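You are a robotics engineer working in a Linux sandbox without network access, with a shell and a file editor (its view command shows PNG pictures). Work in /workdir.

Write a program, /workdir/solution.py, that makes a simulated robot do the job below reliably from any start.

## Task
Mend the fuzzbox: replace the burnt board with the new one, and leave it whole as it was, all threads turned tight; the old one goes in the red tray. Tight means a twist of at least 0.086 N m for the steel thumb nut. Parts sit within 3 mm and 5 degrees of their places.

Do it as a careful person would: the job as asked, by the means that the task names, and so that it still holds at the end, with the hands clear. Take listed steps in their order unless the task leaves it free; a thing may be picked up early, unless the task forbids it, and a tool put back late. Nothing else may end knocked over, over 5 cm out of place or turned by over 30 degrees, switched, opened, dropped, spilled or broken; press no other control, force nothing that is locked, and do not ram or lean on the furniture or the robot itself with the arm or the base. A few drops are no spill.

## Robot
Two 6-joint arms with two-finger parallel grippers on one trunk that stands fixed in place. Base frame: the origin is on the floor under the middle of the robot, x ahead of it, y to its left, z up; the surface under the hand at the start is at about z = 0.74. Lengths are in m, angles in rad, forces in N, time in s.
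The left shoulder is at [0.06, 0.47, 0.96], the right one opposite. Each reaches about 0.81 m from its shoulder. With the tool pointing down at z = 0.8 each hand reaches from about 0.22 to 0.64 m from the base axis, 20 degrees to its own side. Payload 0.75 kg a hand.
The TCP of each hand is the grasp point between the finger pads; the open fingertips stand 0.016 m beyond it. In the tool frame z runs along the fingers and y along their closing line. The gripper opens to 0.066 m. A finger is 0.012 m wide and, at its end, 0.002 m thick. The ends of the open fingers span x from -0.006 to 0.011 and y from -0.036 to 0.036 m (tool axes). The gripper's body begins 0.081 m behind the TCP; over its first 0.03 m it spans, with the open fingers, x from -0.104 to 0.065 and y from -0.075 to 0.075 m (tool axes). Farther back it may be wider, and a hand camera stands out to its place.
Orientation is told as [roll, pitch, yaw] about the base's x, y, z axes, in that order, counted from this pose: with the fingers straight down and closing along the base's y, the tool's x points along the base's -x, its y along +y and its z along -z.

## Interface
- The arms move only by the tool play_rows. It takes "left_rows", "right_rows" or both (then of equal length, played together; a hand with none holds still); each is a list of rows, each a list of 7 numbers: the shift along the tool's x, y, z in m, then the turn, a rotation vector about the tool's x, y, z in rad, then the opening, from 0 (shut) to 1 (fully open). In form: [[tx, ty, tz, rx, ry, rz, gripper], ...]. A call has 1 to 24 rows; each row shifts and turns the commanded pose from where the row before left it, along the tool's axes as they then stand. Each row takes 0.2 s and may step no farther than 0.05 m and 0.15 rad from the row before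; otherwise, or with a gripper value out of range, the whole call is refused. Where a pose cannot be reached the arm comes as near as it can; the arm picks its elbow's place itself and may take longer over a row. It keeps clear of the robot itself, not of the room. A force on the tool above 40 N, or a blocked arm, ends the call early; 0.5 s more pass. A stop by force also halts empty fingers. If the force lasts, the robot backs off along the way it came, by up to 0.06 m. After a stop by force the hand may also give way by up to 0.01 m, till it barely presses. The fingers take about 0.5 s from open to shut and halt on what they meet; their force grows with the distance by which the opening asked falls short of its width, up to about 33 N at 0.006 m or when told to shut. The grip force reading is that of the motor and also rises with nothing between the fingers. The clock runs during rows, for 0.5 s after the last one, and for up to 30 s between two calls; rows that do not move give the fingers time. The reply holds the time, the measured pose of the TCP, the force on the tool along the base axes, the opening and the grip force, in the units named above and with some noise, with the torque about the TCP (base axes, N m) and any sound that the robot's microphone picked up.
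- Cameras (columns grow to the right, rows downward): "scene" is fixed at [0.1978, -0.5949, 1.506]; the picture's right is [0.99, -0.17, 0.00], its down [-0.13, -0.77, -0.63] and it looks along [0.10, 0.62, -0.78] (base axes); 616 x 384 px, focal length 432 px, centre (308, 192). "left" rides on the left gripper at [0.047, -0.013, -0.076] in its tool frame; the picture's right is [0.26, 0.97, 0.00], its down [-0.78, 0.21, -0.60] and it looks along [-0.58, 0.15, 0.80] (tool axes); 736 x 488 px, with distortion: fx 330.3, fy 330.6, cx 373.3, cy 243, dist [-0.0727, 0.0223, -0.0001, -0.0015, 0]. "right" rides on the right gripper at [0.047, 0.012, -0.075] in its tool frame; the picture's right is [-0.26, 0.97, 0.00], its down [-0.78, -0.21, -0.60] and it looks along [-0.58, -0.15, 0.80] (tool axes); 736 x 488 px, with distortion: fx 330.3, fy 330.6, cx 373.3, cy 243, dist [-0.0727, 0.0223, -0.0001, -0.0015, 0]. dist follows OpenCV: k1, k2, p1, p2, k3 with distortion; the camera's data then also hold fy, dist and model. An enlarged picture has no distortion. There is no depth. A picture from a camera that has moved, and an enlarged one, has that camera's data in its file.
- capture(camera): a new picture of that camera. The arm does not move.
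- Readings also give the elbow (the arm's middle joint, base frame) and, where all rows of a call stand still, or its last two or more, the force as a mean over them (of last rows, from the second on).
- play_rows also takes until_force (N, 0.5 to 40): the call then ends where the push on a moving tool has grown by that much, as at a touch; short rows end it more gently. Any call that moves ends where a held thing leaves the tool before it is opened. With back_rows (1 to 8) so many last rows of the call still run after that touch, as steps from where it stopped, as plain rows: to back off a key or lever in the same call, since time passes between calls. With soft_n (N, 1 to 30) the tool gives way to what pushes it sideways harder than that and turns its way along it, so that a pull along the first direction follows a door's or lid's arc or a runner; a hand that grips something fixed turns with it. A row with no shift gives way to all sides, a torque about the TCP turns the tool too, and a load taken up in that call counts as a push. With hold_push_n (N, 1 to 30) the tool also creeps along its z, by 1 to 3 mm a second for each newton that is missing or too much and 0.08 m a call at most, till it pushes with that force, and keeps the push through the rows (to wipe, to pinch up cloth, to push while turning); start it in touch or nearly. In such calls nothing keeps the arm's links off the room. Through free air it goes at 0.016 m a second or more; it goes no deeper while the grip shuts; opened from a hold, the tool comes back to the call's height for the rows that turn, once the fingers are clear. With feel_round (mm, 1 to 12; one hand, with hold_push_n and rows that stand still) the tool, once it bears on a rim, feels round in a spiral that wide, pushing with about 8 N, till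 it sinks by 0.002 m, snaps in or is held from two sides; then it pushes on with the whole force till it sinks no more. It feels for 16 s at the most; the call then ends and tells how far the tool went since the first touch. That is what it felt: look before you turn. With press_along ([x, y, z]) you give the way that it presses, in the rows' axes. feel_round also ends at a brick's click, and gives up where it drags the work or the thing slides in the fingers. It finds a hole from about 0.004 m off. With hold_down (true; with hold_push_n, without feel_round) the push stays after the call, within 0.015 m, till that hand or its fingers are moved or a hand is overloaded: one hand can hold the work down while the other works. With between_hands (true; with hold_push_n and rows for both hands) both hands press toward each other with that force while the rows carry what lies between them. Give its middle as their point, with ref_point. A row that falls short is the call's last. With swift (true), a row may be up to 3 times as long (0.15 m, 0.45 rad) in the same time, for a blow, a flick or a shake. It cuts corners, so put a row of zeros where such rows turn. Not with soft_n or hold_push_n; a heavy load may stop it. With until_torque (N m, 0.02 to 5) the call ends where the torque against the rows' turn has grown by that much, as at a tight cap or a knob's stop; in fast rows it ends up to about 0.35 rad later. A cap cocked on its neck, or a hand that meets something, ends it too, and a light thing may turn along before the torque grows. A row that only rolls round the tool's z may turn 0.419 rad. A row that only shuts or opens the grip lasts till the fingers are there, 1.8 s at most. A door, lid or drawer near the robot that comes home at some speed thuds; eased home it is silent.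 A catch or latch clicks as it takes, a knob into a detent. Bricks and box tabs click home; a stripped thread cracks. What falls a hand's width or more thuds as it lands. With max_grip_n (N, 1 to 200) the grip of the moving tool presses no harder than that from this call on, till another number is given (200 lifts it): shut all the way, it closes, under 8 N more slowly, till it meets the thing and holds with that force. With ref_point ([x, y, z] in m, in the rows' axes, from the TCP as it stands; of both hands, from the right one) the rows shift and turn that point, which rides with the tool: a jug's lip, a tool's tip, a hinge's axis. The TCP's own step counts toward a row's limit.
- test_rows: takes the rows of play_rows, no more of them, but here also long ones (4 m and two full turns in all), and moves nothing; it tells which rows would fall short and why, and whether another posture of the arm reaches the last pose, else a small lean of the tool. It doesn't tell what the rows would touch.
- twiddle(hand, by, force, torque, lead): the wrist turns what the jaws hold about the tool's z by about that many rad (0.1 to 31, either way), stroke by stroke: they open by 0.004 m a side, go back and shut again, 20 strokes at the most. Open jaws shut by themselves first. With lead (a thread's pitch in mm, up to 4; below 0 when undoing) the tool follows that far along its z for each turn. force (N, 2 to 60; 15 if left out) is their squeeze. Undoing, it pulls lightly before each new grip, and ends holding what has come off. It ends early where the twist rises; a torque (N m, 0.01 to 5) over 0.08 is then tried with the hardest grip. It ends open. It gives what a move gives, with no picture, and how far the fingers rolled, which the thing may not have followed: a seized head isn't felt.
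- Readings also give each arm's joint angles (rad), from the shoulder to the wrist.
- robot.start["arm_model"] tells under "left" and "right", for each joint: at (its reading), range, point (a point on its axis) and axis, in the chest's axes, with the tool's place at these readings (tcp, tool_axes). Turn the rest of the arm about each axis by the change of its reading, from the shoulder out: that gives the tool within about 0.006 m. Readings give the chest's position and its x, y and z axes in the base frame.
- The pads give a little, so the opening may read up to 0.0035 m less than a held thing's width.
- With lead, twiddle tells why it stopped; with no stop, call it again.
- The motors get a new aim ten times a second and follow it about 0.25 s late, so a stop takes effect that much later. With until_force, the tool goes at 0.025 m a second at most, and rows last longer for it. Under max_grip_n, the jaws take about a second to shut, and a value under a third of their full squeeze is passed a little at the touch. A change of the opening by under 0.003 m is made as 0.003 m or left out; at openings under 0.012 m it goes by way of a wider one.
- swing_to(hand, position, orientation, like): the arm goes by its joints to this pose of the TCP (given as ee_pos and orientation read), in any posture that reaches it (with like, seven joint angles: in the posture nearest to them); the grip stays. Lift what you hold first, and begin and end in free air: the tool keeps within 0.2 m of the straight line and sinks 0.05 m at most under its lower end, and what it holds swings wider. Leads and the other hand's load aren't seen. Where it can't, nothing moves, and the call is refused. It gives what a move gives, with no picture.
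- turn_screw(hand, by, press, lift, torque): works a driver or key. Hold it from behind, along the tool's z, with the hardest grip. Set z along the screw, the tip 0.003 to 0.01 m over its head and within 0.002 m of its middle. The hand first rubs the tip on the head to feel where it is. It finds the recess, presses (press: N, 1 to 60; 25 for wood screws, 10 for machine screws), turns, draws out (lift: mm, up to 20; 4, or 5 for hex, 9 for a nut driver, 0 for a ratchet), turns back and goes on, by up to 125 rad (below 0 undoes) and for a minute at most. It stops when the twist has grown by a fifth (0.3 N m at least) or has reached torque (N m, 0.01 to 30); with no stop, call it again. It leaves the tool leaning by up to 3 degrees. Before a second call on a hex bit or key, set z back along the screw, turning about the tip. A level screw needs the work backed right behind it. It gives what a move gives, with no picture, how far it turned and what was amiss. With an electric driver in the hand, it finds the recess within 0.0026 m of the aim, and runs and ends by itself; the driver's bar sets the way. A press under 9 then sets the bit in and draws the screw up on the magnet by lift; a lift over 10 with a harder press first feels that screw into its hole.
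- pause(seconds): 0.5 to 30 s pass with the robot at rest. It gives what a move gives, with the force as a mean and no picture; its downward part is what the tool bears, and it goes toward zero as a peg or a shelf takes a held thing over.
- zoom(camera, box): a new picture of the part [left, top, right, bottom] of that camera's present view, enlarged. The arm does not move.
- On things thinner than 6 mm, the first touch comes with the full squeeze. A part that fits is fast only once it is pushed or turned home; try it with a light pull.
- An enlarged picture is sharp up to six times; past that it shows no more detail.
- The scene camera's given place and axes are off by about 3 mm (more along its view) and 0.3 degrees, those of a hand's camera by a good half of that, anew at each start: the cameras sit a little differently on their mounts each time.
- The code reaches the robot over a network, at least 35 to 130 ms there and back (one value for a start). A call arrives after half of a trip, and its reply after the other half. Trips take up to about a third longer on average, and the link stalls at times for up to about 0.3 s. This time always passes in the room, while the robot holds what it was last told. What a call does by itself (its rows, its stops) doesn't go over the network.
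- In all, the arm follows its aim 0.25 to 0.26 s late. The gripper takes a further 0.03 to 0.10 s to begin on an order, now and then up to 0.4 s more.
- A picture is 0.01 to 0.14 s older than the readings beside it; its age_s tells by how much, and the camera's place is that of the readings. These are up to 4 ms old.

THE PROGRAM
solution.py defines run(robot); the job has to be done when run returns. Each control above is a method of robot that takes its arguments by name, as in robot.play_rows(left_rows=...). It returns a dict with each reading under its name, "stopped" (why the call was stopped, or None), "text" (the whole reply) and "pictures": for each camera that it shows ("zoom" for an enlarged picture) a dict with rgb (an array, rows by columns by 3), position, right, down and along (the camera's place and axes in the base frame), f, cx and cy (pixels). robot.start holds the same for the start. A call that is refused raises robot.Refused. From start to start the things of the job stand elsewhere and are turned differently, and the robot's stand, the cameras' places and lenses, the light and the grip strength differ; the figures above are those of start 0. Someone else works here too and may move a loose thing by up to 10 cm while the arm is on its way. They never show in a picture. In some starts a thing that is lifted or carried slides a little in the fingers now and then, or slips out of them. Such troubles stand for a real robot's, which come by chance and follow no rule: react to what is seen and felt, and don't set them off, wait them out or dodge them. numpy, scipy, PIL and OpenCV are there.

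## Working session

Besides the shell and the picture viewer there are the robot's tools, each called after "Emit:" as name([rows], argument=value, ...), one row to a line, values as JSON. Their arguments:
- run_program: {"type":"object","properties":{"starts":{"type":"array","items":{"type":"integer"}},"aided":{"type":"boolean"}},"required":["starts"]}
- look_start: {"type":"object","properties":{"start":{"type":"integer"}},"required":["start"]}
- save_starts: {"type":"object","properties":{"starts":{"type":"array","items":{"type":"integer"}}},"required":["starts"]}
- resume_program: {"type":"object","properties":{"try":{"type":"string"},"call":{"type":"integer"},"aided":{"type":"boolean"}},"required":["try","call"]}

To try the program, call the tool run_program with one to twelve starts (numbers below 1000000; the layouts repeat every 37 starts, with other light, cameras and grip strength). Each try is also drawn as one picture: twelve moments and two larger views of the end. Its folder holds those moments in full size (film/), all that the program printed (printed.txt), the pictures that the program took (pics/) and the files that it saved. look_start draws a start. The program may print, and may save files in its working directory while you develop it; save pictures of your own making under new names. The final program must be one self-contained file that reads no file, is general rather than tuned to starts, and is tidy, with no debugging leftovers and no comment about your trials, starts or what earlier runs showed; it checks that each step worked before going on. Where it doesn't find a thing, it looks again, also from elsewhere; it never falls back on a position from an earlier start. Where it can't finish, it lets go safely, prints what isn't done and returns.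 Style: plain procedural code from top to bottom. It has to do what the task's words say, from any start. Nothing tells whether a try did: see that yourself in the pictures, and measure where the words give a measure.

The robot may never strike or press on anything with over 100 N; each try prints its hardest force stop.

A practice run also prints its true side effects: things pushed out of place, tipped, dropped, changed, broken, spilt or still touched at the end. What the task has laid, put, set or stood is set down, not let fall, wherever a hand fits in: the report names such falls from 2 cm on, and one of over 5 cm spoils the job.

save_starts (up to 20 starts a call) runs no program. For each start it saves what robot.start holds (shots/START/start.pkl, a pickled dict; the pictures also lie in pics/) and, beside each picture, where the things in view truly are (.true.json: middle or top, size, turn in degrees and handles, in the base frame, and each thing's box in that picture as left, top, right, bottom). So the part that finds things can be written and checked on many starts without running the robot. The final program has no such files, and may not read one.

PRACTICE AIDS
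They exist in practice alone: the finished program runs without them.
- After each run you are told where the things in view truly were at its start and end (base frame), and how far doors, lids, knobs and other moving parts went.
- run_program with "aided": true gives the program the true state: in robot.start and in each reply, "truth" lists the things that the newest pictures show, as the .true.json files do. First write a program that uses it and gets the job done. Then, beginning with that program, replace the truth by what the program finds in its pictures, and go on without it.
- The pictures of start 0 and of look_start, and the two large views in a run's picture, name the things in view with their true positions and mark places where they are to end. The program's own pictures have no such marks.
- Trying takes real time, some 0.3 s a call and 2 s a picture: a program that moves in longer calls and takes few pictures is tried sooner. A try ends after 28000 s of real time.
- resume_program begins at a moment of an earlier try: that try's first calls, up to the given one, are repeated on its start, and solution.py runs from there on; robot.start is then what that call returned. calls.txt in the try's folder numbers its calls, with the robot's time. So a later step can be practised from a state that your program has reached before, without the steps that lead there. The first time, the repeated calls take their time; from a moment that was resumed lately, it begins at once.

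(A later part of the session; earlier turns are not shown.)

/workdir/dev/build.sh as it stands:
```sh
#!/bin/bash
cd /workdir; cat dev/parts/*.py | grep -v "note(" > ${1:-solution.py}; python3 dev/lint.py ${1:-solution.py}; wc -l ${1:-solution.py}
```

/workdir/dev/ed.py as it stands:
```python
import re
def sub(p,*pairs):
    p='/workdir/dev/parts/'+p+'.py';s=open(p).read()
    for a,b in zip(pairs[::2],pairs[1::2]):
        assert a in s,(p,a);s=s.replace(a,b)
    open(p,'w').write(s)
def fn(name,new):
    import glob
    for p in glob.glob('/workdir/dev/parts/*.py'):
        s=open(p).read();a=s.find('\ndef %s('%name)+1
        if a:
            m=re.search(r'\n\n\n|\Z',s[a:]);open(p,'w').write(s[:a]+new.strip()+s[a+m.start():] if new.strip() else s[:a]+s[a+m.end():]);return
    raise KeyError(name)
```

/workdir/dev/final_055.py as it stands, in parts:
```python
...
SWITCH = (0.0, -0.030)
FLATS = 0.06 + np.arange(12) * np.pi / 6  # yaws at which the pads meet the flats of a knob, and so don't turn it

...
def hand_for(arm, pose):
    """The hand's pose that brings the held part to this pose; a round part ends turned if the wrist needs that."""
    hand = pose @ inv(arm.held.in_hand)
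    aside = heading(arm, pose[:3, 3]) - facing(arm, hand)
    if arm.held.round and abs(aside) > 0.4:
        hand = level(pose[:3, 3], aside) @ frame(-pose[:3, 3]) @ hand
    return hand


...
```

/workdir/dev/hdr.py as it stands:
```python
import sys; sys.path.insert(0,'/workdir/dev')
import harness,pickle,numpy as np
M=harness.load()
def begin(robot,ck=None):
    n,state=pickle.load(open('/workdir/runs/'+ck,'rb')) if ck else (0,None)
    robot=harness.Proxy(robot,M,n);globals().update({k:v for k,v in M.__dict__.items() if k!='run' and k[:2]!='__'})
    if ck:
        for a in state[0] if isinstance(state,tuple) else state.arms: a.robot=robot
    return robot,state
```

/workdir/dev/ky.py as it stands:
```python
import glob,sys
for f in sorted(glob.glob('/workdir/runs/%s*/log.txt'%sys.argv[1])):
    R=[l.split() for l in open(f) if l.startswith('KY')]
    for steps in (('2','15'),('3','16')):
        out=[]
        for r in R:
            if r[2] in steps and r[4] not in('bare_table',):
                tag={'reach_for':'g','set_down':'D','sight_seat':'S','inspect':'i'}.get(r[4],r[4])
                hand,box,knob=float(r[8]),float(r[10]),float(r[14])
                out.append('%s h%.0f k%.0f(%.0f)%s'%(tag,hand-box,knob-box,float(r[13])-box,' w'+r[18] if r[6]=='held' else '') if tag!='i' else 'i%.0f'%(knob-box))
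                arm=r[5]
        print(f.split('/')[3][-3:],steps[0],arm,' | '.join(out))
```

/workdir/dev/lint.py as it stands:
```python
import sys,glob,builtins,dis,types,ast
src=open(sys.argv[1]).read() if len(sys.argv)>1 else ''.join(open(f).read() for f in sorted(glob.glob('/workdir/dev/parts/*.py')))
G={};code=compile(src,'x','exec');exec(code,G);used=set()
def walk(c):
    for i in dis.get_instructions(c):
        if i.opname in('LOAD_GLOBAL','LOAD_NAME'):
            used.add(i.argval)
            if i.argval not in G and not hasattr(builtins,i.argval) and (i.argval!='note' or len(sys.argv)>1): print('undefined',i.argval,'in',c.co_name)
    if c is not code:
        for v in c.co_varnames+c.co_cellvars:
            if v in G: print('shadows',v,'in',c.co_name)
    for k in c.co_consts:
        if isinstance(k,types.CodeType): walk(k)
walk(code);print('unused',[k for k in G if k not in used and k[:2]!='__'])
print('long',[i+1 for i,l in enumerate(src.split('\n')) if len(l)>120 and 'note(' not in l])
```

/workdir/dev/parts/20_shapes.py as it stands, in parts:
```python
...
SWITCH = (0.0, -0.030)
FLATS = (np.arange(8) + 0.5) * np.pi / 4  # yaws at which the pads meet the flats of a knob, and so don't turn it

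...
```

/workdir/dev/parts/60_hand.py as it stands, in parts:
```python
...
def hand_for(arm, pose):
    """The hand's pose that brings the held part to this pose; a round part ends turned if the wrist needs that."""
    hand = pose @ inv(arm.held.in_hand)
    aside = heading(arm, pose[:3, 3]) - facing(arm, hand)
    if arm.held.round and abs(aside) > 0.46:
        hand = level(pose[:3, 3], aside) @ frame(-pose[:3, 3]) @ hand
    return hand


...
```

```bash
cd /workdir/dev; cmp final_055.py ../solution.py && echo solution-is-final055; PYTHONPATH=. python3 - <<'E'
from ed import *
sub('20_shapes',"FLATS = 0.06 + np.arange(12) * np.pi / 6  #","FLATS = (np.arange(8) + 0.5) * np.pi / 4  #")
sub('60_hand',"if arm.held.round and abs(aside) > 0.4:","if arm.held.round and abs(aside) > 0.46:")
E
diff -r parts parts_v9; cat hdr.py xknob.py > ../solution.py
```

```text
solution-is-final055
diff -r parts/20_shapes.py parts_v9/20_shapes.py
14c14
< FLATS = (np.arange(8) + 0.5) * np.pi / 4  # yaws at which the pads meet the flats of a knob, and so don't turn it
---
> FLATS = 0.06 + np.arange(12) * np.pi / 6  # yaws at which the pads meet the flats of a knob, and so don't turn it
diff -r parts/60_hand.py parts_v9/60_hand.py
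101c101
<     if arm.held.round and abs(aside) > 0.46:
---
>     if arm.held.round and abs(aside) > 0.4:
```

Emit:
run_program(starts=[160,162,163,165,166,167,169,170], aided=true)

```text
start 160: the program ran to its end; ended at 460 s after 300 calls; force stops 0; side effects: none; picture: runs/057_start160/film.png
truly, at the start (base frame, m): fuzzbox case middle [0.444, 0.118, 0.769], turned -98.0 degrees; fuzzbox cover middle [0.444, 0.118, 0.793], turned -98.0 degrees; new board middle [0.454, 0.408, 0.756], turned -84.0 degrees; steel thumb nut middle [0.438, 0.176, 0.789], turned -98.0 degrees; steel thumb nut middle [0.423, 0.063, 0.789], turned -98.0 degrees; cream pedal knob middle [0.485, 0.136, 0.793], turned -98.0 degrees; cream pedal knob middle [0.479, 0.089, 0.793], turned -98.0 degrees; red tray top [0.489, -0.123, 0.744], turned -53.0 degrees; blue spares tray middle [0.454, 0.408, 0.746], turned -84.0 degrees; red tray middle [0.489, -0.123, 0.752], turned -53.0 degrees; fuzzbox leaflet middle [0.71, 0.14, 0.873], turned -84.0 degrees; red patch lead middle [0.742, 0.48, 0.748]
truly, at the end (base frame, m): fuzzbox case middle [0.394, 0.077, 0.769], turned -97.0 degrees; fuzzbox cover middle [0.394, 0.077, 0.793], turned -97.0 degrees; new board middle [0.454, 0.408, 0.756], turned -84.0 degrees; steel thumb nut middle [0.387, 0.135, 0.789], turned -97.0 degrees; steel thumb nut middle [0.373, 0.022, 0.789], turned -97.0 degrees; cream pedal knob middle [0.435, 0.096, 0.793], turned -99.0 degrees; cream pedal knob middle [0.428, 0.048, 0.793], turned -98.0 degrees; red tray top [0.489, -0.123, 0.744], turned -53.0 degrees; blue spares tray middle [0.454, 0.408, 0.746], turned -84.0 degrees; red tray middle [0.489, -0.123, 0.752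], turned -53.0 degrees

start 162: the program ran to its end; ended at 437 s after 293 calls; force stops 0; side effects: none; picture: runs/057_start162/film.png
truly, at the start (base frame, m): fuzzbox case middle [0.35, 0.077, 0.769], turned -108.0 degrees; fuzzbox cover middle [0.35, 0.077, 0.793], turned -108.0 degrees; new board middle [0.367, 0.357, 0.756], turned -66.0 degrees; steel thumb nut middle [0.354, 0.135, 0.789], turned -108.0 degrees; steel thumb nut middle [0.319, 0.027, 0.789], turned -108.0 degrees; cream pedal knob middle [0.393, 0.088, 0.793], turned -108.0 degrees; cream pedal knob middle [0.379, 0.043, 0.793], turned -108.0 degrees; red tray top [0.402, -0.187, 0.744], turned -62.0 degrees; red tray middle [0.402, -0.187, 0.752], turned -62.0 degrees; blue spares tray middle [0.367, 0.357, 0.746], turned -66.0 degrees; fuzzbox leaflet middle [0.618, 0.096, 0.873], turned -85.0 degrees; yellow patch lead middle [0.641, -0.26, 0.748]
truly, at the end (base frame, m): fuzzbox case middle [0.361, 0.043, 0.769], turned -106.0 degrees; fuzzbox cover middle [0.361, 0.043, 0.793], turned -106.0 degrees; new board middle [0.367, 0.357, 0.756], turned -66.0 degrees; steel thumb nut middle [0.364, 0.102, 0.789], turned -106.0 degrees; steel thumb nut middle [0.332, -0.008, 0.789], turned -106.0 degrees; cream pedal knob middle [0.405, 0.055, 0.793], turned -106.0 degrees; cream pedal knob middle [0.391, 0.009, 0.793], turned -107.0 degrees; red tray top [0.402, -0.187, 0.744], turned -62.0 degrees; blue spares tray middle [0.367, 0.357, 0.746], turned -66.0 degrees; red tray middle [0.402, -0.187, 0.752], turned -62.0 degrees; yellow plug middle [0.621, -0.366, 0.751], turned 0.0 degrees; red patch lead middle [0.642, 0.43, 0.748]; red plug middle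 [0.621, 0.536, 0.751], turned 0.0 degrees; yellow plug middle [0.661, -0.366, 0.751], turned 0.0 degrees; yellow patch lead middle [0.641, -0.26, 0.748]

start 163: the program ran to its end; ended at 462 s after 296 calls; force stops 0; side effects: none; picture: runs/057_start163/film.png
truly, at the start (base frame, m): fuzzbox case middle [0.457, 0.026, 0.769], turned -96.0 degrees; fuzzbox cover middle [0.457, 0.026, 0.793], turned -96.0 degrees; new board middle [0.498, 0.343, 0.756], turned -82.0 degrees; steel thumb nut middle [0.45, 0.084, 0.789], turned -96.0 degrees; steel thumb nut middle [0.437, -0.029, 0.789], turned -96.0 degrees; cream pedal knob middle [0.497, 0.045, 0.793], turned -96.0 degrees; cream pedal knob middle [0.492, -0.002, 0.793], turned -96.0 degrees; red tray top [0.544, -0.244, 0.744], turned -105.0 degrees; red tray middle [0.544, -0.244, 0.752], turned -105.0 degrees; blue spares tray middle [0.498, 0.343, 0.746], turned -82.0 degrees
truly, at the end (base frame, m): fuzzbox case middle [0.402, 0.033, 0.769], turned -98.0 degrees; fuzzbox cover middle [0.402, 0.033, 0.793], turned -98.0 degrees; new board middle [0.498, 0.343, 0.756], turned -82.0 degrees; steel thumb nut middle [0.396, 0.091, 0.789], turned -98.0 degrees; steel thumb nut middle [0.38, -0.022, 0.789], turned -98.0 degrees; cream pedal knob middle [0.443, 0.051, 0.793], turned -98.0 degrees; cream pedal knob middle [0.436, 0.004, 0.793], turned -98.0 degrees; red tray top [0.544, -0.244, 0.744], turned -105.0 degrees; blue spares tray middle [0.498, 0.343, 0.746], turned -82.0 degrees; red tray middle [0.544, -0.244, 0.752], turned -105.0 degrees

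start 165: the program ran to its end; ended at 441 s after 295 calls; force stops 0; side effects: none; picture: runs/057_start165/film.png
truly, at the start (base frame, m): fuzzbox case middle [0.358, -0.062, 0.769], turned -97.0 degrees; fuzzbox cover middle [0.358, -0.062, 0.793], turned -97.0 degrees; new board middle [0.355, 0.224, 0.756], turned -122.0 degrees; steel thumb nut middle [0.351, -0.003, 0.789], turned -97.0 degrees; steel thumb nut middle [0.338, -0.117, 0.789], turned -97.0 degrees; cream pedal knob middle [0.399, -0.043, 0.793], turned -97.0 degrees; cream pedal knob middle [0.393, -0.09, 0.793], turned -97.0 degrees; red tray top [0.357, -0.322, 0.744], turned -116.0 degrees; blue spares tray middle [0.355, 0.224, 0.746], turned -122.0 degrees; red tray middle [0.357, -0.322, 0.752], turned -116.0 degrees; fuzzbox leaflet middle [0.644, -0.067, 0.873], turned -93.0 degrees; yellow patch lead middle [0.691, -0.41, 0.748]; yellow plug middle [0.671, -0.516, 0.751], turned 0.0 degrees; black cable mat middle [0.73, -0.435, 0.742], turned -90.0 degrees; yellow plug middle [0.711, -0.516, 0.751], turned 0.0 degrees
truly, at the end (base frame, m): fuzzbox case middle [0.375, -0.046, 0.769], turned -95.0 degrees; fuzzbox cover middle [0.375, -0.046, 0.793], turned -95.0 degrees; new board middle [0.355, 0.224, 0.756], turned -122.0 degrees; steel thumb nut middle [0.366, 0.012, 0.789], turned -96.0 degrees; steel thumb nut middle [0.356, -0.101, 0.789], turned -95.0 degrees; cream pedal knob middle [0.415, -0.025, 0.793], turned -95.0 degrees; cream pedal knob middle [0.41, -0.073, 0.793], turned -95.0 degrees; red tray top [0.357, -0.322, 0.744], turned -116.0 degrees; red tray middle [0.357, -0.322, 0.752], turned -116.0 degrees; blue spares tray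 middle [0.355, 0.224, 0.746], turned -122.0 degrees; red plug middle [0.671, 0.386, 0.751], turned 0.0 degrees

start 166: the program ran to its end; ended at 502 s after 340 calls; force stops 0; side effects: none; picture: runs/057_start166/film.png
truly, at the start (base frame, m): fuzzbox case middle [0.32, -0.033, 0.769], turned -115.0 degrees; fuzzbox cover middle [0.32, -0.033, 0.793], turned -115.0 degrees; new board middle [0.387, 0.217, 0.756], turned -114.0 degrees; steel thumb nut middle [0.331, 0.025, 0.789], turned -115.0 degrees; steel thumb nut middle [0.283, -0.078, 0.789], turned -115.0 degrees; cream pedal knob middle [0.365, -0.027, 0.793], turned -115.0 degrees; cream pedal knob middle [0.344, -0.071, 0.793], turned -115.0 degrees; red tray top [0.351, -0.284, 0.744], turned -68.0 degrees; blue spares tray middle [0.387, 0.217, 0.746], turned -114.0 degrees; red tray middle [0.351, -0.284, 0.752], turned -68.0 degrees; fuzzbox leaflet middle [0.592, 0.001, 0.873], turned -92.0 degrees
truly, at the end (base frame, m): fuzzbox case middle [0.372, -0.038, 0.769], turned -109.0 degrees; fuzzbox cover middle [0.372, -0.038, 0.793], turned -109.0 degrees; new board middle [0.387, 0.217, 0.756], turned -114.0 degrees; steel thumb nut middle [0.377, 0.02, 0.789], turned -109.0 degrees; steel thumb nut middle [0.34, -0.088, 0.789], turned -109.0 degrees; cream pedal knob middle [0.416, -0.028, 0.793], turned -109.0 degrees; cream pedal knob middle [0.4, -0.073, 0.793], turned -109.0 degrees; red tray top [0.351, -0.284, 0.744], turned -68.0 degrees; red tray middle [0.351, -0.284, 0.752], turned -68.0 degrees; blue spares tray middle [0.387, 0.217, 0.746], turned -114.0 degrees; red plug middle [0.621, 0.436, 0.751], turned 0.0 degrees; yellow plug middle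 [0.621, -0.466, 0.751], turned 0.0 degrees; red patch lead middle [0.642, 0.33, 0.748]; yellow patch lead middle [0.641, -0.36, 0.748]; red plug middle [0.661, 0.436, 0.751], turned 0.0 degrees; yellow plug middle [0.661, -0.466, 0.751], turned 0.0 degrees

start 167: the program ran to its end; ended at 460 s after 302 calls; force stops 0; side effects: none; picture: runs/057_start167/film.png
truly, at the start (base frame, m): fuzzbox case middle [0.382, -0.059, 0.769], turned -79.0 degrees; fuzzbox cover middle [0.382, -0.059, 0.793], turned -79.0 degrees; new board middle [0.346, 0.239, 0.756], turned -68.0 degrees; steel thumb nut middle [0.357, -0.006, 0.789], turned -79.0 degrees; steel thumb nut middle [0.379, -0.118, 0.789], turned -79.0 degrees; cream pedal knob middle [0.414, -0.028, 0.793], turned -79.0 degrees; cream pedal knob middle [0.424, -0.075, 0.793], turned -79.0 degrees; red tray top [0.273, -0.281, 0.744], turned -74.0 degrees; blue spares tray middle [0.346, 0.239, 0.746], turned -68.0 degrees; fuzzbox leaflet middle [0.592, -0.029, 0.873], turned -90.0 degrees; red tray middle [0.273, -0.281, 0.752], turned -74.0 degrees; yellow patch lead middle [0.641, -0.36, 0.748]; red patch lead middle [0.642, 0.33, 0.748]
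truly, at the end (base frame, m): fuzzbox case middle [0.377, -0.038, 0.769], turned -96.0 degrees; fuzzbox cover middle [0.377, -0.038, 0.793], turned -96.0 degrees; new board middle [0.346, 0.239, 0.756], turned -68.0 degrees; steel thumb nut middle [0.369, 0.02, 0.789], turned -96.0 degrees; steel thumb nut middle [0.356, -0.093, 0.789], turned -96.0 degrees; cream pedal knob middle [0.417, -0.019, 0.793], turned -96.0 degrees; cream pedal knob middle [0.412, -0.066, 0.793], turned -97.0 degrees; red tray top [0.273, -0.281, 0.744], turned -74.0 degrees; red tray middle [0.273, -0.281, 0.752], turned -74.0 degrees; blue spares tray middle [0.346, 0.239, 0.746], turned -68.0 degrees; red plug middle [0.621, 0.436, 0.751], turned 0.0 degrees; yellow plug middle [0.621, -0.466, 0.751], turned 0.0 degrees; yellow patch lead middle [0.641, -0.36, 0.748]; red patch lead middle [0.642, 0.33, 0.748]; red plug middle [0.661, 0.436, 0.751], turned 0.0 degrees; yellow plug middle [0.661, -0.466, 0.751], turned 0.0 degrees

start 169: the program ran to its end; ended at 403 s after 268 calls; force stops 0; side effects: none; picture: runs/057_start169/film.png
truly, at the start (base frame, m): fuzzbox case middle [0.397, 0.016, 0.769], turned -92.0 degrees; fuzzbox cover middle [0.397, 0.016, 0.793], turned -92.0 degrees; new board middle [0.384, 0.346, 0.756], turned -64.0 degrees; steel thumb nut middle [0.385, 0.073, 0.789], turned -92.0 degrees; steel thumb nut middle [0.381, -0.041, 0.789], turned -92.0 degrees; cream pedal knob middle [0.436, 0.038, 0.793], turned -92.0 degrees; cream pedal knob middle [0.434, -0.01, 0.793], turned -92.0 degrees; red tray top [0.447, -0.277, 0.744], turned -80.0 degrees; red tray middle [0.447, -0.277, 0.752], turned -80.0 degrees; blue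 spares tray middle [0.384, 0.346, 0.746], turned -64.0 degrees; fuzzbox leaflet middle [0.663, 0.028, 0.873], turned -82.0 degrees
truly, at the end (base frame, m): fuzzbox case middle [0.397, 0.015, 0.769], turned -93.0 degrees; fuzzbox cover middle [0.397, 0.015, 0.793], turned -93.0 degrees; new board middle [0.384, 0.346, 0.756], turned -64.0 degrees; steel thumb nut middle [0.386, 0.072, 0.789], turned -93.0 degrees; steel thumb nut middle [0.38, -0.042, 0.789], turned -93.0 degrees; cream pedal knob middle [0.436, 0.037, 0.793], turned -92.0 degrees; cream pedal knob middle [0.434, -0.011, 0.793], turned -92.0 degrees; red tray top [0.447, -0.277, 0.744], turned -80.0 degrees; blue spares tray middle [0.384, 0.346, 0.746], turned -64.0 degrees; red tray middle [0.447, -0.277, 0.752], turned -80.0 degrees; yellow plug middle [0.671, -0.416, 0.751], turned 0.0 degrees; red plug middle [0.671, 0.486, 0.751], turned 0.0 degrees; yellow patch lead middle [0.691, -0.31, 0.748]

start 170: the program ran to its end; ended at 459 s after 297 calls; force stops 0; side effects: none; picture: runs/057_start170/film.png
truly, at the start (base frame, m): fuzzbox case middle [0.387, 0.12, 0.769], turned -80.0 degrees; fuzzbox cover middle [0.387, 0.12, 0.793], turned -80.0 degrees; new board middle [0.266, 0.356, 0.756], turned -65.0 degrees; steel thumb nut middle [0.364, 0.174, 0.789], turned -80.0 degrees; steel thumb nut middle [0.383, 0.062, 0.789], turned -80.0 degrees; cream pedal knob middle [0.421, 0.15, 0.793], turned -80.0 degrees; cream pedal knob middle [0.429, 0.103, 0.793], turned -80.0 degrees; red tray top [0.309, -0.131, 0.744], turned -104.0 degrees; red tray middle [0.309, -0.131, 0.752], turned -104.0 degrees; fuzzbox leaflet middle [0.604, 0.14, 0.873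], turned -93.0 degrees; blue spares tray middle [0.266, 0.356, 0.746], turned -65.0 degrees; yellow patch lead middle [0.641, -0.21, 0.748]
truly, at the end (base frame, m): fuzzbox case middle [0.381, 0.072, 0.769], turned -99.0 degrees; fuzzbox cover middle [0.381, 0.072, 0.793], turned -99.0 degrees; new board middle [0.266, 0.356, 0.756], turned -65.0 degrees; steel thumb nut middle [0.376, 0.13, 0.789], turned -99.0 degrees; steel thumb nut middle [0.359, 0.017, 0.789], turned -99.0 degrees; cream pedal knob middle [0.422, 0.09, 0.793], turned -99.0 degrees; cream pedal knob middle [0.415, 0.042, 0.793], turned -98.0 degrees; red tray top [0.309, -0.131, 0.744], turned -104.0 degrees; blue spares tray middle [0.266, 0.356, 0.746], turned -65.0 degrees; red tray middle [0.309, -0.131, 0.752], turned -104.0 degrees; fuzzbox leaflet middle [0.604, 0.14, 0.873], turned -93.0 degrees; red patch lead middle [0.642, 0.48, 0.748]; yellow plug middle [0.661, -0.316, 0.751], turned 0.0 degrees; red plug middle [0.621, 0.586, 0.751], turned 0.0 degrees
```

```bash
cd /workdir/dev; cp final_055.py ../solution.py; python3 ky.py 057
```

```text
160 2 l i-0 | g h22 k-0(0) | D h71 k49(48) w17.3 | i49 | g h116 k49(49) | S h68 k-0(-0) w17.3 | i0
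160 3 l i-0 | g h68 k-0(0) | D h76 k9(9) w17.3 | i8 | g h75 k8(8) | S h68 k-0(0) w17.3 | i-1
162 2 l i-0 | g h22 k-0(0) | D h39 k16(16) w17.2 | i16 | g h83 k16(16) | S h68 k-0(0) w17.2 | i-0
162 3 l i-0 | g h68 k-0(0) | D h83 k15(16) w17.2 | i15 | g h83 k15(16) | S h68 k-0(0) w17.2 | i-1
163 2 l i0 | g h23 k0(0) | D h78 k56(56) w17.1 | i56 | g h124 k56(56) | S h68 k0(0) w17.1 | i0
163 3 l i0 | g h68 k0(0) | D h76 k8(8) w17.1 | i8 | g h76 k8(8) | S h68 k0(0) w17.1 | i0
165 2 r i1 | g h113 k1(0) | D h146 k34(34) w17.3 | i34 | g h192 k34(34) | S h158 k0(0) w17.3 | i0
165 3 r i1 | g h157 k1(0) | D h133 k-24(-24) w17.3 | i-24 | g h133 k-24(-24) | S h157 k0(0) w17.0 | i0
166 2 r i-1 | g h112 k-1(0) | D h163 k50(50) w17.2 | i51 | g h208 k51(50) | S h157 k-1(-0) w17.2 | S h158 k-1(0) w17.2 | S h158 k-0(0) w17.2 | i-1
166 3 r i-1 | g h158 k-1(0) | D h134 k-24(-24) w17.2 | i-25 | g h133 k-25(-24) | S h158 k-0(0) w17.2 | S h158 k-0(0) w17.2 | S h158 k-1(0) w17.2 | i-1
167 2 r i2 | g h113 k2(0) | D h120 k9(8) w17.3 | i9 | g h165 k9(7) | S h158 k2(0) w17.3 | S h157 k2(0) w17.3 | i2
167 3 r i2 | g h158 k2(0) | D h122 k-34(-35) w17.3 | i-34 | g h123 k-34(-35) | S h157 k1(0) w17.3 | i1
169 2 l i1 | g h22 k1(0) | D h26 k4(3) w17.0 | i4 | g h26 k4(3) | S h23 k1(0) w17.0 | i2
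169 3 r i1 | g h158 k1(0) | D h160 k4(3) w17.0 | i4 | g h160 k4(3) | S h158 k1(-0) w17.0 | S h158 k1(0) w17.0 | S h158 k1(-0) w17.0 | i1
170 2 l i-1 | g h22 k-1(0) | D h58 k34(35) w17.2 | i35 | g h104 k35(36) | S h68 k-1(0) w17.2 | i-1
170 3 l i-1 | g h68 k-1(0) | D h76 k8(8) w17.2 | i8 | g h76 k8(8) | S h67 k-1(-0) w17.2 | i-0
```

```bash
cd /workdir/dev; cp -r parts parts_v10; ./build.sh; cp ../solution.py final_058.py; diff final_055.py ../solution.py
```

```text
unused ['run']
long []
1536 solution.py
118c118
< FLATS = 0.06 + np.arange(12) * np.pi / 6  # yaws at which the pads meet the flats of a knob, and so don't turn it
---
> FLATS = (np.arange(8) + 0.5) * np.pi / 4  # yaws at which the pads meet the flats of a knob, and so don't turn it
1018c1018
<     if arm.held.round and abs(aside) > 0.4:
---
>     if arm.held.round and abs(aside) > 0.46:
```

Emit:
run_program(starts=[172,173,174,175,176,177,178,179,180,181,182,183])

```text
start 172: the program ran to its end; ended at 1526 s after 991 calls; force stops 0; side effects: none; picture: runs/058_start172/film.png
truly, at the start (base frame, m): fuzzbox case middle [0.425, 0.023, 0.769], turned -80.0 degrees; fuzzbox cover middle [0.425, 0.023, 0.793], turned -80.0 degrees; new board middle [0.393, 0.258, 0.756], turned -86.0 degrees; steel thumb nut middle [0.401, 0.076, 0.789], turned -80.0 degrees; steel thumb nut middle [0.421, -0.036, 0.789], turned -80.0 degrees; cream pedal knob middle [0.458, 0.053, 0.793], turned -80.0 degrees; cream pedal knob middle [0.467, 0.005, 0.793], turned -80.0 degrees; red tray top [0.414, -0.281, 0.744], turned -94.0 degrees; red tray middle [0.414, -0.281, 0.752], turned -94.0 degrees; blue spares tray middle [0.393, 0.258, 0.746], turned -86.0 degrees; fuzzbox leaflet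 middle [0.658, 0.019, 0.873], turned -91.0 degrees
truly, at the end (base frame, m): fuzzbox case middle [0.42, 0.025, 0.769], turned -80.0 degrees; fuzzbox cover middle [0.42, 0.026, 0.793], turned -80.0 degrees; steel thumb nut middle [0.396, 0.079, 0.789], turned 89.0 degrees; steel thumb nut middle [0.416, -0.033, 0.789], turned 105.0 degrees; cream pedal knob middle [0.453, 0.056, 0.793], turned -80.0 degrees; cream pedal knob middle [0.462, 0.009, 0.793], turned -80.0 degrees; burnt board middle [0.413, -0.281, 0.756], turned 176.0 degrees; red tray top [0.414, -0.281, 0.744], turned -94.0 degrees; red tray middle [0.414, -0.281, 0.752], turned -94.0 degrees; blue spares tray middle [0.393, 0.258, 0.746], turned -86.0 degrees; yellow plug middle [0.671, -0.416, 0.751], turned 0.0 degrees; red plug middle [0.671, 0.486, 0.751], turned 0.0 degrees
The fuzzbox is mended.

start 173: the program ran to its end; ended at 1526 s after 970 calls; force stops 0; side effects: none; picture: runs/058_start173/film.png
truly, at the start (base frame, m): fuzzbox case middle [0.389, 0.114, 0.769], turned -80.0 degrees; fuzzbox cover middle [0.389, 0.114, 0.793], turned -80.0 degrees; new board middle [0.318, 0.412, 0.756], turned -68.0 degrees; steel thumb nut middle [0.366, 0.168, 0.789], turned -80.0 degrees; steel thumb nut middle [0.385, 0.055, 0.789], turned -80.0 degrees; cream pedal knob middle [0.423, 0.144, 0.793], turned -80.0 degrees; cream pedal knob middle [0.431, 0.097, 0.793], turned -80.0 degrees; red tray top [0.287, -0.153, 0.744], turned -120.0 degrees; blue spares tray middle [0.318, 0.412, 0.746], turned -68.0 degrees; red tray middle [0.287, -0.153, 0.752], turned -120.0 degrees; red patch lead middle [0.642, 0.48, 0.748]; fuzzbox leaflet middle [0.603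, 0.132, 0.873], turned -85.0 degrees; red plug middle [0.621, 0.586, 0.751], turned 0.0 degrees; grey cable mat middle [0.68, 0.505, 0.742], turned -90.0 degrees; blue patch lead middle [0.719, 0.48, 0.748]; red plug middle [0.661, 0.586, 0.751], turned 0.0 degrees
truly, at the end (base frame, m): fuzzbox case middle [0.384, 0.115, 0.769], turned -80.0 degrees; fuzzbox cover middle [0.385, 0.115, 0.793], turned -79.0 degrees; steel thumb nut middle [0.36, 0.169, 0.789], turned 116.0 degrees; steel thumb nut middle [0.381, 0.056, 0.789], turned 88.0 degrees; cream pedal knob middle [0.417, 0.146, 0.793], turned -79.0 degrees; cream pedal knob middle [0.426, 0.098, 0.793], turned -79.0 degrees; burnt board middle [0.289, -0.152, 0.756], turned -120.0 degrees; red tray top [0.287, -0.153, 0.744], turned -120.0 degrees; blue spares tray middle [0.318, 0.412, 0.746], turned -68.0 degrees; red tray middle [0.287, -0.153, 0.752], turned -120.0 degrees; yellow plug middle [0.621, -0.316, 0.751], turned 0.0 degrees; fuzzbox leaflet middle [0.603, 0.132, 0.873], turned -85.0 degrees; red patch lead middle [0.642, 0.48, 0.748]; yellow plug middle [0.661, -0.316, 0.751], turned 0.0 degrees; yellow patch lead middle [0.641, -0.21, 0.748]
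The fuzzbox is mended.

start 174: the program ran to its end; ended at 1584 s after 995 calls; force stops 0; side effects: none; picture: runs/058_start174/film.png
truly, at the start (base frame, m): fuzzbox case middle [0.479, 0.079, 0.769], turned -107.0 degrees; fuzzbox cover middle [0.479, 0.079, 0.793], turned -107.0 degrees; steel thumb nut middle [0.482, 0.137, 0.789], turned -107.0 degrees; steel thumb nut middle [0.449, 0.028, 0.789], turned -107.0 degrees; cream pedal knob middle [0.522, 0.091, 0.793], turned -107.0 degrees; cream pedal knob middle [0.508, 0.045, 0.793], turned -107.0 degrees; red tray top [0.5, -0.194, 0.744], turned -68.0 degrees; blue spares tray middle [0.501, 0.405, 0.746], turned -123.0 degrees; red tray middle [0.5, -0.194, 0.752], turned -68.0 degrees; fuzzbox leaflet middle [0.757, 0.084, 0.873], turned -90.0 degrees
truly, at the end (base frame, m): fuzzbox case middle [0.472, 0.079, 0.769], turned -107.0 degrees; fuzzbox cover middle [0.472, 0.079, 0.793], turned -107.0 degrees; steel thumb nut middle [0.475, 0.138, 0.789], turned 84.0 degrees; steel thumb nut middle [0.442, 0.029, 0.789], turned 69.0 degrees; cream pedal knob middle [0.515, 0.091, 0.793], turned -107.0 degrees; cream pedal knob middle [0.501, 0.045, 0.793], turned -107.0 degrees; burnt board middle [0.501, -0.194, 0.756], turned -159.0 degrees; red tray top [0.5, -0.194, 0.744], turned -68.0 degrees; blue spares tray middle [0.501, 0.405, 0.746], turned -123.0 degrees; red tray middle [0.5, -0.194, 0.752], turned -68.0 degrees
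The fuzzbox is mended.

start 175: the program ran to its end; ended at 1455 s after 961 calls; force stops 0; side effects: none; picture: runs/058_start175/film.png
truly, at the start (base frame, m): fuzzbox case middle [0.4, -0.058, 0.769], turned -108.0 degrees; fuzzbox cover middle [0.4, -0.058, 0.793], turned -108.0 degrees; new board middle [0.399, 0.27, 0.756], turned -53.0 degrees; steel thumb nut middle [0.404, 0.001, 0.789], turned -108.0 degrees; steel thumb nut middle [0.369, -0.108, 0.789], turned -108.0 degrees; cream pedal knob middle [0.443, -0.047, 0.793], turned -108.0 degrees; cream pedal knob middle [0.428, -0.092, 0.793], turned -108.0 degrees; red tray top [0.43, -0.31, 0.744], turned -76.0 degrees; red tray middle [0.43, -0.31, 0.752], turned -76.0 degrees; blue spares tray middle [0.399, 0.27, 0.746], turned -53.0 degrees; fuzzbox leaflet middle [0.667, -0.003, 0.873], turned -88.0 degrees; yellow patch lead middle [0.691, -0.36, 0.748]; yellow plug middle [0.671, -0.466, 0.751], turned 0.0 degrees; black cable mat middle [0.73, -0.385, 0.742], turned -90.0 degrees
truly, at the end (base frame, m): fuzzbox case middle [0.392, -0.055, 0.769], turned -108.0 degrees; fuzzbox cover middle [0.391, -0.056, 0.793], turned -108.0 degrees; steel thumb nut middle [0.396, 0.003, 0.789], turned 61.0 degrees; steel thumb nut middle [0.361, -0.105, 0.789], turned 33.0 degrees; cream pedal knob middle [0.435, -0.044, 0.793], turned -107.0 degrees; cream pedal knob middle [0.42, -0.09, 0.793], turned -108.0 degrees; burnt board middle [0.43, -0.312, 0.756], turned -166.0 degrees; red tray top [0.43, -0.31, 0.744], turned -76.0 degrees; red tray middle [0.43, -0.31, 0.752], turned -76.0 degrees; blue spares tray middle [0.399, 0.271, 0.746], turned -53.0 degrees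; red plug middle [0.671, 0.436, 0.751], turned 0.0 degrees; yellow plug middle [0.671, -0.466, 0.751], turned 0.0 degrees; red patch lead middle [0.692, 0.33, 0.748]; yellow patch lead middle [0.691, -0.36, 0.748]
The fuzzbox is mended.

start 176: the program ran to its end; ended at 1639 s after 1048 calls; force stops 0; side effects: none; picture: runs/058_start176/film.png
truly, at the start (base frame, m): fuzzbox case middle [0.445, 0.016, 0.769], turned -87.0 degrees; fuzzbox cover middle [0.445, 0.016, 0.793], turned -87.0 degrees; new board middle [0.479, 0.284, 0.756], turned -83.0 degrees; steel thumb nut middle [0.428, 0.073, 0.789], turned -87.0 degrees; steel thumb nut middle [0.434, -0.041, 0.789], turned -87.0 degrees; cream pedal knob middle [0.482, 0.042, 0.793], turned -87.0 degrees; cream pedal knob middle [0.484, -0.006, 0.793], turned -87.0 degrees; red tray top [0.462, -0.274, 0.744], turned -79.0 degrees; red tray middle [0.462, -0.274, 0.752], turned -79.0 degrees; blue spares tray middle [0.479, 0.284, 0.746], turned -83.0 degrees
truly, at the end (base frame, m): fuzzbox case middle [0.44, 0.017, 0.769], turned -87.0 degrees; fuzzbox cover middle [0.44, 0.018, 0.793], turned -87.0 degrees; steel thumb nut middle [0.424, 0.074, 0.789], turned 91.0 degrees; steel thumb nut middle [0.429, -0.04, 0.789], turned 79.0 degrees; cream pedal knob middle [0.477, 0.043, 0.793], turned -87.0 degrees; cream pedal knob middle [0.479, -0.005, 0.793], turned -87.0 degrees; burnt board middle [0.462, -0.273, 0.756], turned -169.0 degrees; red tray top [0.462, -0.274, 0.744], turned -79.0 degrees; red tray middle [0.462, -0.274, 0.752], turned -79.0 degrees; blue spares tray middle [0.479, 0.284, 0.746], turned -83.0 degrees
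Trouble: the fingers missed the cover
The fuzzbox is mended.

start 177: the program ran to its end; ended at 1537 s after 981 calls; force stops 0; side effects: none; picture: runs/058_start177/film.png
truly, at the start (base frame, m): fuzzbox case middle [0.366, 0.045, 0.769], turned -90.0 degrees; fuzzbox cover middle [0.366, 0.045, 0.793], turned -90.0 degrees; new board middle [0.388, 0.283, 0.756], turned -67.0 degrees; steel thumb nut middle [0.352, 0.102, 0.789], turned -90.0 degrees; steel thumb nut middle [0.353, -0.012, 0.789], turned -90.0 degrees; cream pedal knob middle [0.404, 0.069, 0.793], turned -90.0 degrees; cream pedal knob middle [0.405, 0.021, 0.793], turned -90.0 degrees; red tray top [0.395, -0.265, 0.744], turned -125.0 degrees; blue spares tray middle [0.388, 0.283, 0.746], turned -67.0 degrees; fuzzbox leaflet middle [0.614, 0.041, 0.873], turned -95.0 degrees; red tray middle [0.395, -0.265, 0.752], turned -125.0 degrees
truly, at the end (base frame, m): fuzzbox case middle [0.361, 0.049, 0.769], turned -91.0 degrees; fuzzbox cover middle [0.362, 0.048, 0.793], turned -91.0 degrees; steel thumb nut middle [0.348, 0.106, 0.789], turned 99.0 degrees; steel thumb nut middle [0.346, -0.008, 0.789], turned 71.0 degrees; cream pedal knob middle [0.4, 0.072, 0.793], turned -91.0 degrees; cream pedal knob middle [0.399, 0.024, 0.793], turned -91.0 degrees; burnt board middle [0.396, -0.266, 0.756], turned -126.0 degrees; red tray top [0.395, -0.265, 0.744], turned -125.0 degrees; blue spares tray middle [0.388, 0.283, 0.746], turned -67.0 degrees; red tray middle [0.395, -0.265, 0.752], turned -125.0 degrees; yellow plug middle [0.621, -0.416, 0.751], turned 0.0 degrees; red plug middle [0.621, 0.486, 0.751], turned 0.0 degrees; yellow patch lead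 middle [0.641, -0.31, 0.748]; red patch lead middle [0.642, 0.38, 0.748]; yellow plug middle [0.661, -0.416, 0.751], turned 0.0 degrees; red plug middle [0.661, 0.486, 0.751], turned 0.0 degrees
The fuzzbox is mended.

start 178: the program ran to its end; ended at 1540 s after 990 calls; force stops 0; side effects: none; picture: runs/058_start178/film.png
truly, at the start (base frame, m): fuzzbox case middle [0.398, -0.03, 0.769], turned -105.0 degrees; fuzzbox cover middle [0.398, -0.03, 0.793], turned -105.0 degrees; new board middle [0.36, 0.207, 0.756], turned -123.0 degrees; steel thumb nut middle [0.399, 0.029, 0.789], turned -105.0 degrees; steel thumb nut middle [0.37, -0.081, 0.789], turned -105.0 degrees; cream pedal knob middle [0.441, -0.016, 0.793], turned -105.0 degrees; cream pedal knob middle [0.429, -0.063, 0.793], turned -105.0 degrees; red tray top [0.406, -0.286, 0.744], turned -110.0 degrees; red tray middle [0.406, -0.286, 0.752], turned -110.0 degrees; blue spares tray middle [0.36, 0.207, 0.746], turned -123.0 degrees; fuzzbox leaflet middle [0.651, -0.029, 0.873], turned -92.0 degrees; yellow patch lead middle [0.691, -0.36, 0.748]; yellow plug middle [0.671, -0.466, 0.751], turned 0.0 degrees; black cable mat middle [0.73, -0.385, 0.742], turned -90.0 degrees; yellow plug middle [0.711, -0.466, 0.751], turned 0.0 degrees; green patch lead middle [0.769, -0.36, 0.748]
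truly, at the end (base frame, m): fuzzbox case middle [0.393, -0.035, 0.769], turned -104.0 degrees; fuzzbox cover middle [0.393, -0.035, 0.793], turned -104.0 degrees; steel thumb nut middle [0.393, 0.024, 0.789], turned 77.0 degrees; steel thumb nut middle [0.366, -0.087, 0.789], turned 35.0 degrees; cream pedal knob middle [0.436, -0.02, 0.793], turned -104.0 degrees; cream pedal knob middle [0.424, -0.067, 0.793], turned -104.0 degrees; burnt board middle [0.408, -0.278, 0.756], turned -110.0 degrees; red tray top [0.406, -0.286, 0.744], turned -110.0 degrees; red tray middle [0.406, -0.286, 0.752], turned -110.0 degrees; blue spares tray middle [0.36, 0.207, 0.746], turned -123.0 degrees; red plug middle [0.671, 0.436, 0.751], turned 0.0 degrees; yellow plug middle [0.671, -0.466, 0.751], turned 0.0 degrees; red patch lead middle [0.692, 0.33, 0.748]
Trouble: the right nut is no longer where it was
The fuzzbox is mended.

start 179: the program ran to its end; ended at 1524 s after 1024 calls; force stops 0; side effects: none; picture: runs/058_start179/film.png
truly, at the start (base frame, m): fuzzbox case middle [0.402, 0.06, 0.769], turned -109.0 degrees; fuzzbox cover middle [0.402, 0.06, 0.793], turned -109.0 degrees; new board middle [0.373, 0.382, 0.756], turned -72.0 degrees; steel thumb nut middle [0.407, 0.118, 0.789], turned -109.0 degrees; steel thumb nut middle [0.37, 0.01, 0.789], turned -109.0 degrees; cream pedal knob middle [0.445, 0.07, 0.793], turned -109.0 degrees; cream pedal knob middle [0.43, 0.025, 0.793], turned -109.0 degrees; red tray top [0.338, -0.173, 0.744], turned -56.0 degrees; red tray middle [0.338, -0.173, 0.752], turned -56.0 degrees; blue spares tray middle [0.373, 0.382, 0.746], turned -72.0 degrees; fuzzbox leaflet middle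 [0.639, 0.083, 0.873], turned -87.0 degrees
truly, at the end (base frame, m): fuzzbox case middle [0.395, 0.059, 0.769], turned -109.0 degrees; fuzzbox cover middle [0.395, 0.06, 0.793], turned -109.0 degrees; steel thumb nut middle [0.401, 0.118, 0.789], turned 51.0 degrees; steel thumb nut middle [0.363, 0.01, 0.789], turned 47.0 degrees; cream pedal knob middle [0.439, 0.069, 0.793], turned -109.0 degrees; cream pedal knob middle [0.423, 0.024, 0.793], turned -110.0 degrees; burnt board middle [0.338, -0.174, 0.756], turned -146.0 degrees; red tray top [0.338, -0.173, 0.744], turned -56.0 degrees; blue spares tray middle [0.373, 0.382, 0.746], turned -72.0 degrees; red tray middle [0.338, -0.173, 0.752], turned -56.0 degrees; yellow plug middle [0.671, -0.366, 0.751], turned 0.0 degrees
The fuzzbox is mended.

start 180: the program ran to its end; ended at 1592 s after 1028 calls; force stops 0; side effects: none; picture: runs/058_start180/film.png
truly, at the start (base frame, m): fuzzbox case middle [0.323, 0.05, 0.769], turned -52.0 degrees; fuzzbox cover middle [0.323, 0.05, 0.793], turned -52.0 degrees; new board middle [0.372, 0.397, 0.756], turned -85.0 degrees; steel thumb nut middle [0.277, 0.086, 0.789], turned -52.0 degrees; steel thumb nut middle [0.348, -0.003, 0.789], turned -52.0 degrees; cream pedal knob middle [0.338, 0.093, 0.793], turned -52.0 degrees; cream pedal knob middle [0.368, 0.055, 0.793], turned -52.0 degrees; red tray top [0.316, -0.175, 0.744], turned -91.0 degrees; red tray middle [0.316, -0.175, 0.752], turned -91.0 degrees; fuzzbox leaflet middle [0.591, 0.08, 0.873], turned -91.0 degrees; blue spares tray middle [0.372, 0.397, 0.746], turned -85.0 degrees; red patch lead middle [0.642, 0.43, 0.748]; yellow patch lead middle [0.641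, -0.26, 0.748]
truly, at the end (base frame, m): fuzzbox case middle [0.319, 0.052, 0.769], turned -53.0 degrees; fuzzbox cover middle [0.318, 0.052, 0.793], turned -53.0 degrees; steel thumb nut middle [0.273, 0.089, 0.789], turned 107.0 degrees; steel thumb nut middle [0.342, -0.002, 0.789], turned 157.0 degrees; cream pedal knob middle [0.334, 0.094, 0.793], turned -54.0 degrees; cream pedal knob middle [0.364, 0.056, 0.793], turned -53.0 degrees; burnt board middle [0.316, -0.177, 0.756], turned -90.0 degrees; red tray top [0.316, -0.175, 0.744], turned -91.0 degrees; blue spares tray middle [0.372, 0.397, 0.746], turned -85.0 degrees; red tray middle [0.316, -0.175, 0.752], turned -91.0 degrees; yellow plug middle [0.621, -0.366, 0.751], turned 0.0 degrees; red patch lead middle [0.642, 0.43, 0.748]; red plug middle [0.621, 0.536, 0.751], turned 0.0 degrees; yellow plug middle [0.661, -0.366, 0.751], turned 0.0 degrees; fuzzbox leaflet middle [0.591, 0.08, 0.873], turned -91.0 degrees; yellow patch lead middle [0.641, -0.26, 0.748]
The fuzzbox is mended.

start 181: the program ran to its end; ended at 1477 s after 969 calls; force stops 0; side effects: none; picture: runs/058_start181/film.png
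truly, at the start (base frame, m): fuzzbox case middle [0.439, 0.109, 0.769], turned -104.0 degrees; fuzzbox cover middle [0.439, 0.109, 0.793], turned -104.0 degrees; new board middle [0.328, 0.388, 0.756], turned -113.0 degrees; steel thumb nut middle [0.44, 0.168, 0.789], turned -104.0 degrees; steel thumb nut middle [0.412, 0.057, 0.789], turned -104.0 degrees; cream pedal knob middle [0.482, 0.123, 0.793], turned -104.0 degrees; cream pedal knob middle [0.47, 0.077, 0.793], turned -104.0 degrees; red tray top [0.331, -0.177, 0.744], turned -54.0 degrees; blue spares tray middle [0.328, 0.388, 0.746], turned -113.0 degrees; red tray middle [0.331, -0.177, 0.752], turned -54.0 degrees; fuzzbox leaflet middle [0.644, 0.131, 0.873], turned -90.0 degrees; red patch lead middle [0.692, 0.48, 0.748]
truly, at the end (base frame, m): fuzzbox case middle [0.435, 0.11, 0.769], turned -104.0 degrees; fuzzbox cover middle [0.435, 0.11, 0.793], turned -104.0 degrees; steel thumb nut middle [0.436, 0.168, 0.789], turned 103.0 degrees; steel thumb nut middle [0.408, 0.058, 0.789], turned 53.0 degrees; cream pedal knob middle [0.478, 0.124, 0.793], turned -104.0 degrees; cream pedal knob middle [0.466, 0.077, 0.793], turned -105.0 degrees; burnt board middle [0.332, -0.177, 0.756], turned -144.0 degrees; red tray top [0.331, -0.177, 0.744], turned -54.0 degrees; blue spares tray middle [0.328, 0.388, 0.746], turned -113.0 degrees; red tray middle [0.331, -0.177, 0.752], turned -54.0 degrees; fuzzbox leaflet middle [0.644, 0.131, 0.873], turned -90.0 degrees; yellow plug middle [0.671, -0.316, 0.751], turned 0.0 degrees
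The fuzzbox is mended.

start 182: the program ran to its end; ended at 1520 s after 964 calls; force stops 0; side effects: none; picture: runs/058_start182/film.png
truly, at the start (base frame, m): fuzzbox case middle [0.466, 0.138, 0.769], turned -83.0 degrees; fuzzbox cover middle [0.466, 0.138, 0.793], turned -83.0 degrees; new board middle [0.499, 0.4, 0.756], turned -120.0 degrees; steel thumb nut middle [0.444, 0.193, 0.789], turned -83.0 degrees; steel thumb nut middle [0.459, 0.08, 0.789], turned -83.0 degrees; cream pedal knob middle [0.5, 0.167, 0.793], turned -83.0 degrees; cream pedal knob middle [0.506, 0.119, 0.793], turned -83.0 degrees; red tray top [0.422, -0.173, 0.744], turned -71.0 degrees; blue spares tray middle [0.499, 0.4, 0.746], turned -120.0 degrees; red tray middle [0.422, -0.173, 0.752], turned -71.0 degrees; red patch lead middle [0.742, 0.48, 0.748]; fuzzbox leaflet middle [0.706, 0.12, 0.873], turned -88.0 degrees; red plug middle [0.721, 0.586, 0.751], turned 0.0 degrees; grey cable mat middle [0.78, 0.505, 0.742], turned -90.0 degrees
truly, at the end (base frame, m): fuzzbox case middle [0.46, 0.14, 0.769], turned -84.0 degrees; fuzzbox cover middle [0.461, 0.139, 0.793], turned -84.0 degrees; steel thumb nut middle [0.44, 0.195, 0.789], turned 126.0 degrees; steel thumb nut middle [0.453, 0.082, 0.789], turned 121.0 degrees; cream pedal knob middle [0.495, 0.168, 0.793], turned -84.0 degrees; cream pedal knob middle [0.501, 0.12, 0.793], turned -84.0 degrees; blue spares tray middle [0.499, 0.401, 0.746], turned -120.0 degrees; red tray middle [0.422, -0.173, 0.752], turned -71.0 degrees
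The fuzzbox is mended.

start 183: the program ran to its end; ended at 1617 s after 1071 calls; force stops 0; side effects: none; picture: runs/058_start183/film.png
truly, at the start (base frame, m): fuzzbox case middle [0.326, 0.034, 0.769], turned -82.0 degrees; fuzzbox cover middle [0.326, 0.034, 0.793], turned -82.0 degrees; new board middle [0.343, 0.34, 0.756], turned -63.0 degrees; steel thumb nut middle [0.304, 0.088, 0.789], turned -82.0 degrees; steel thumb nut middle [0.32, -0.024, 0.789], turned -82.0 degrees; cream pedal knob middle [0.36, 0.063, 0.793], turned -82.0 degrees; cream pedal knob middle [0.367, 0.016, 0.793], turned -82.0 degrees; red tray top [0.383, -0.304, 0.744], turned -75.0 degrees; blue spares tray middle [0.343, 0.34, 0.746], turned -63.0 degrees; fuzzbox leaflet middle [0.607, 0.043, 0.873], turned -97.0 degrees; red tray middle [0.383, -0.304, 0.752], turned -75.0 degrees; red patch lead middle [0.642, 0.38, 0.748]
truly, at the end (base frame, m): fuzzbox case middle [0.321, 0.036, 0.769], turned -83.0 degrees; fuzzbox cover middle [0.321, 0.036, 0.793], turned -83.0 degrees; steel thumb nut middle [0.3, 0.09, 0.789], turned 91.0 degrees; steel thumb nut middle [0.314, -0.023, 0.789], turned 62.0 degrees; cream pedal knob middle [0.356, 0.064, 0.793], turned -83.0 degrees; cream pedal knob middle [0.362, 0.016, 0.793], turned -83.0 degrees; burnt board middle [0.383, -0.306, 0.756], turned -165.0 degrees; red tray top [0.383, -0.304, 0.744], turned -75.0 degrees; blue spares tray middle [0.343, 0.34, 0.746], turned -63.0 degrees; red tray middle [0.383, -0.304, 0.752], turned -75.0 degrees; yellow plug middle [0.621, -0.416, 0.751], turned 0.0 degrees; red plug middle [0.621, 0.486, 0.751], turned 0.0 degrees; red patch lead middle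 [0.642, 0.38, 0.748]; yellow patch lead middle [0.641, -0.31, 0.748]; yellow plug middle [0.661, -0.416, 0.751], turned 0.0 degrees
Trouble: the left hand was stopped: stopped in row 12 (left hand): the held thing left the tool; the commanded pose is now the measured one
The fuzzbox is mended.
```

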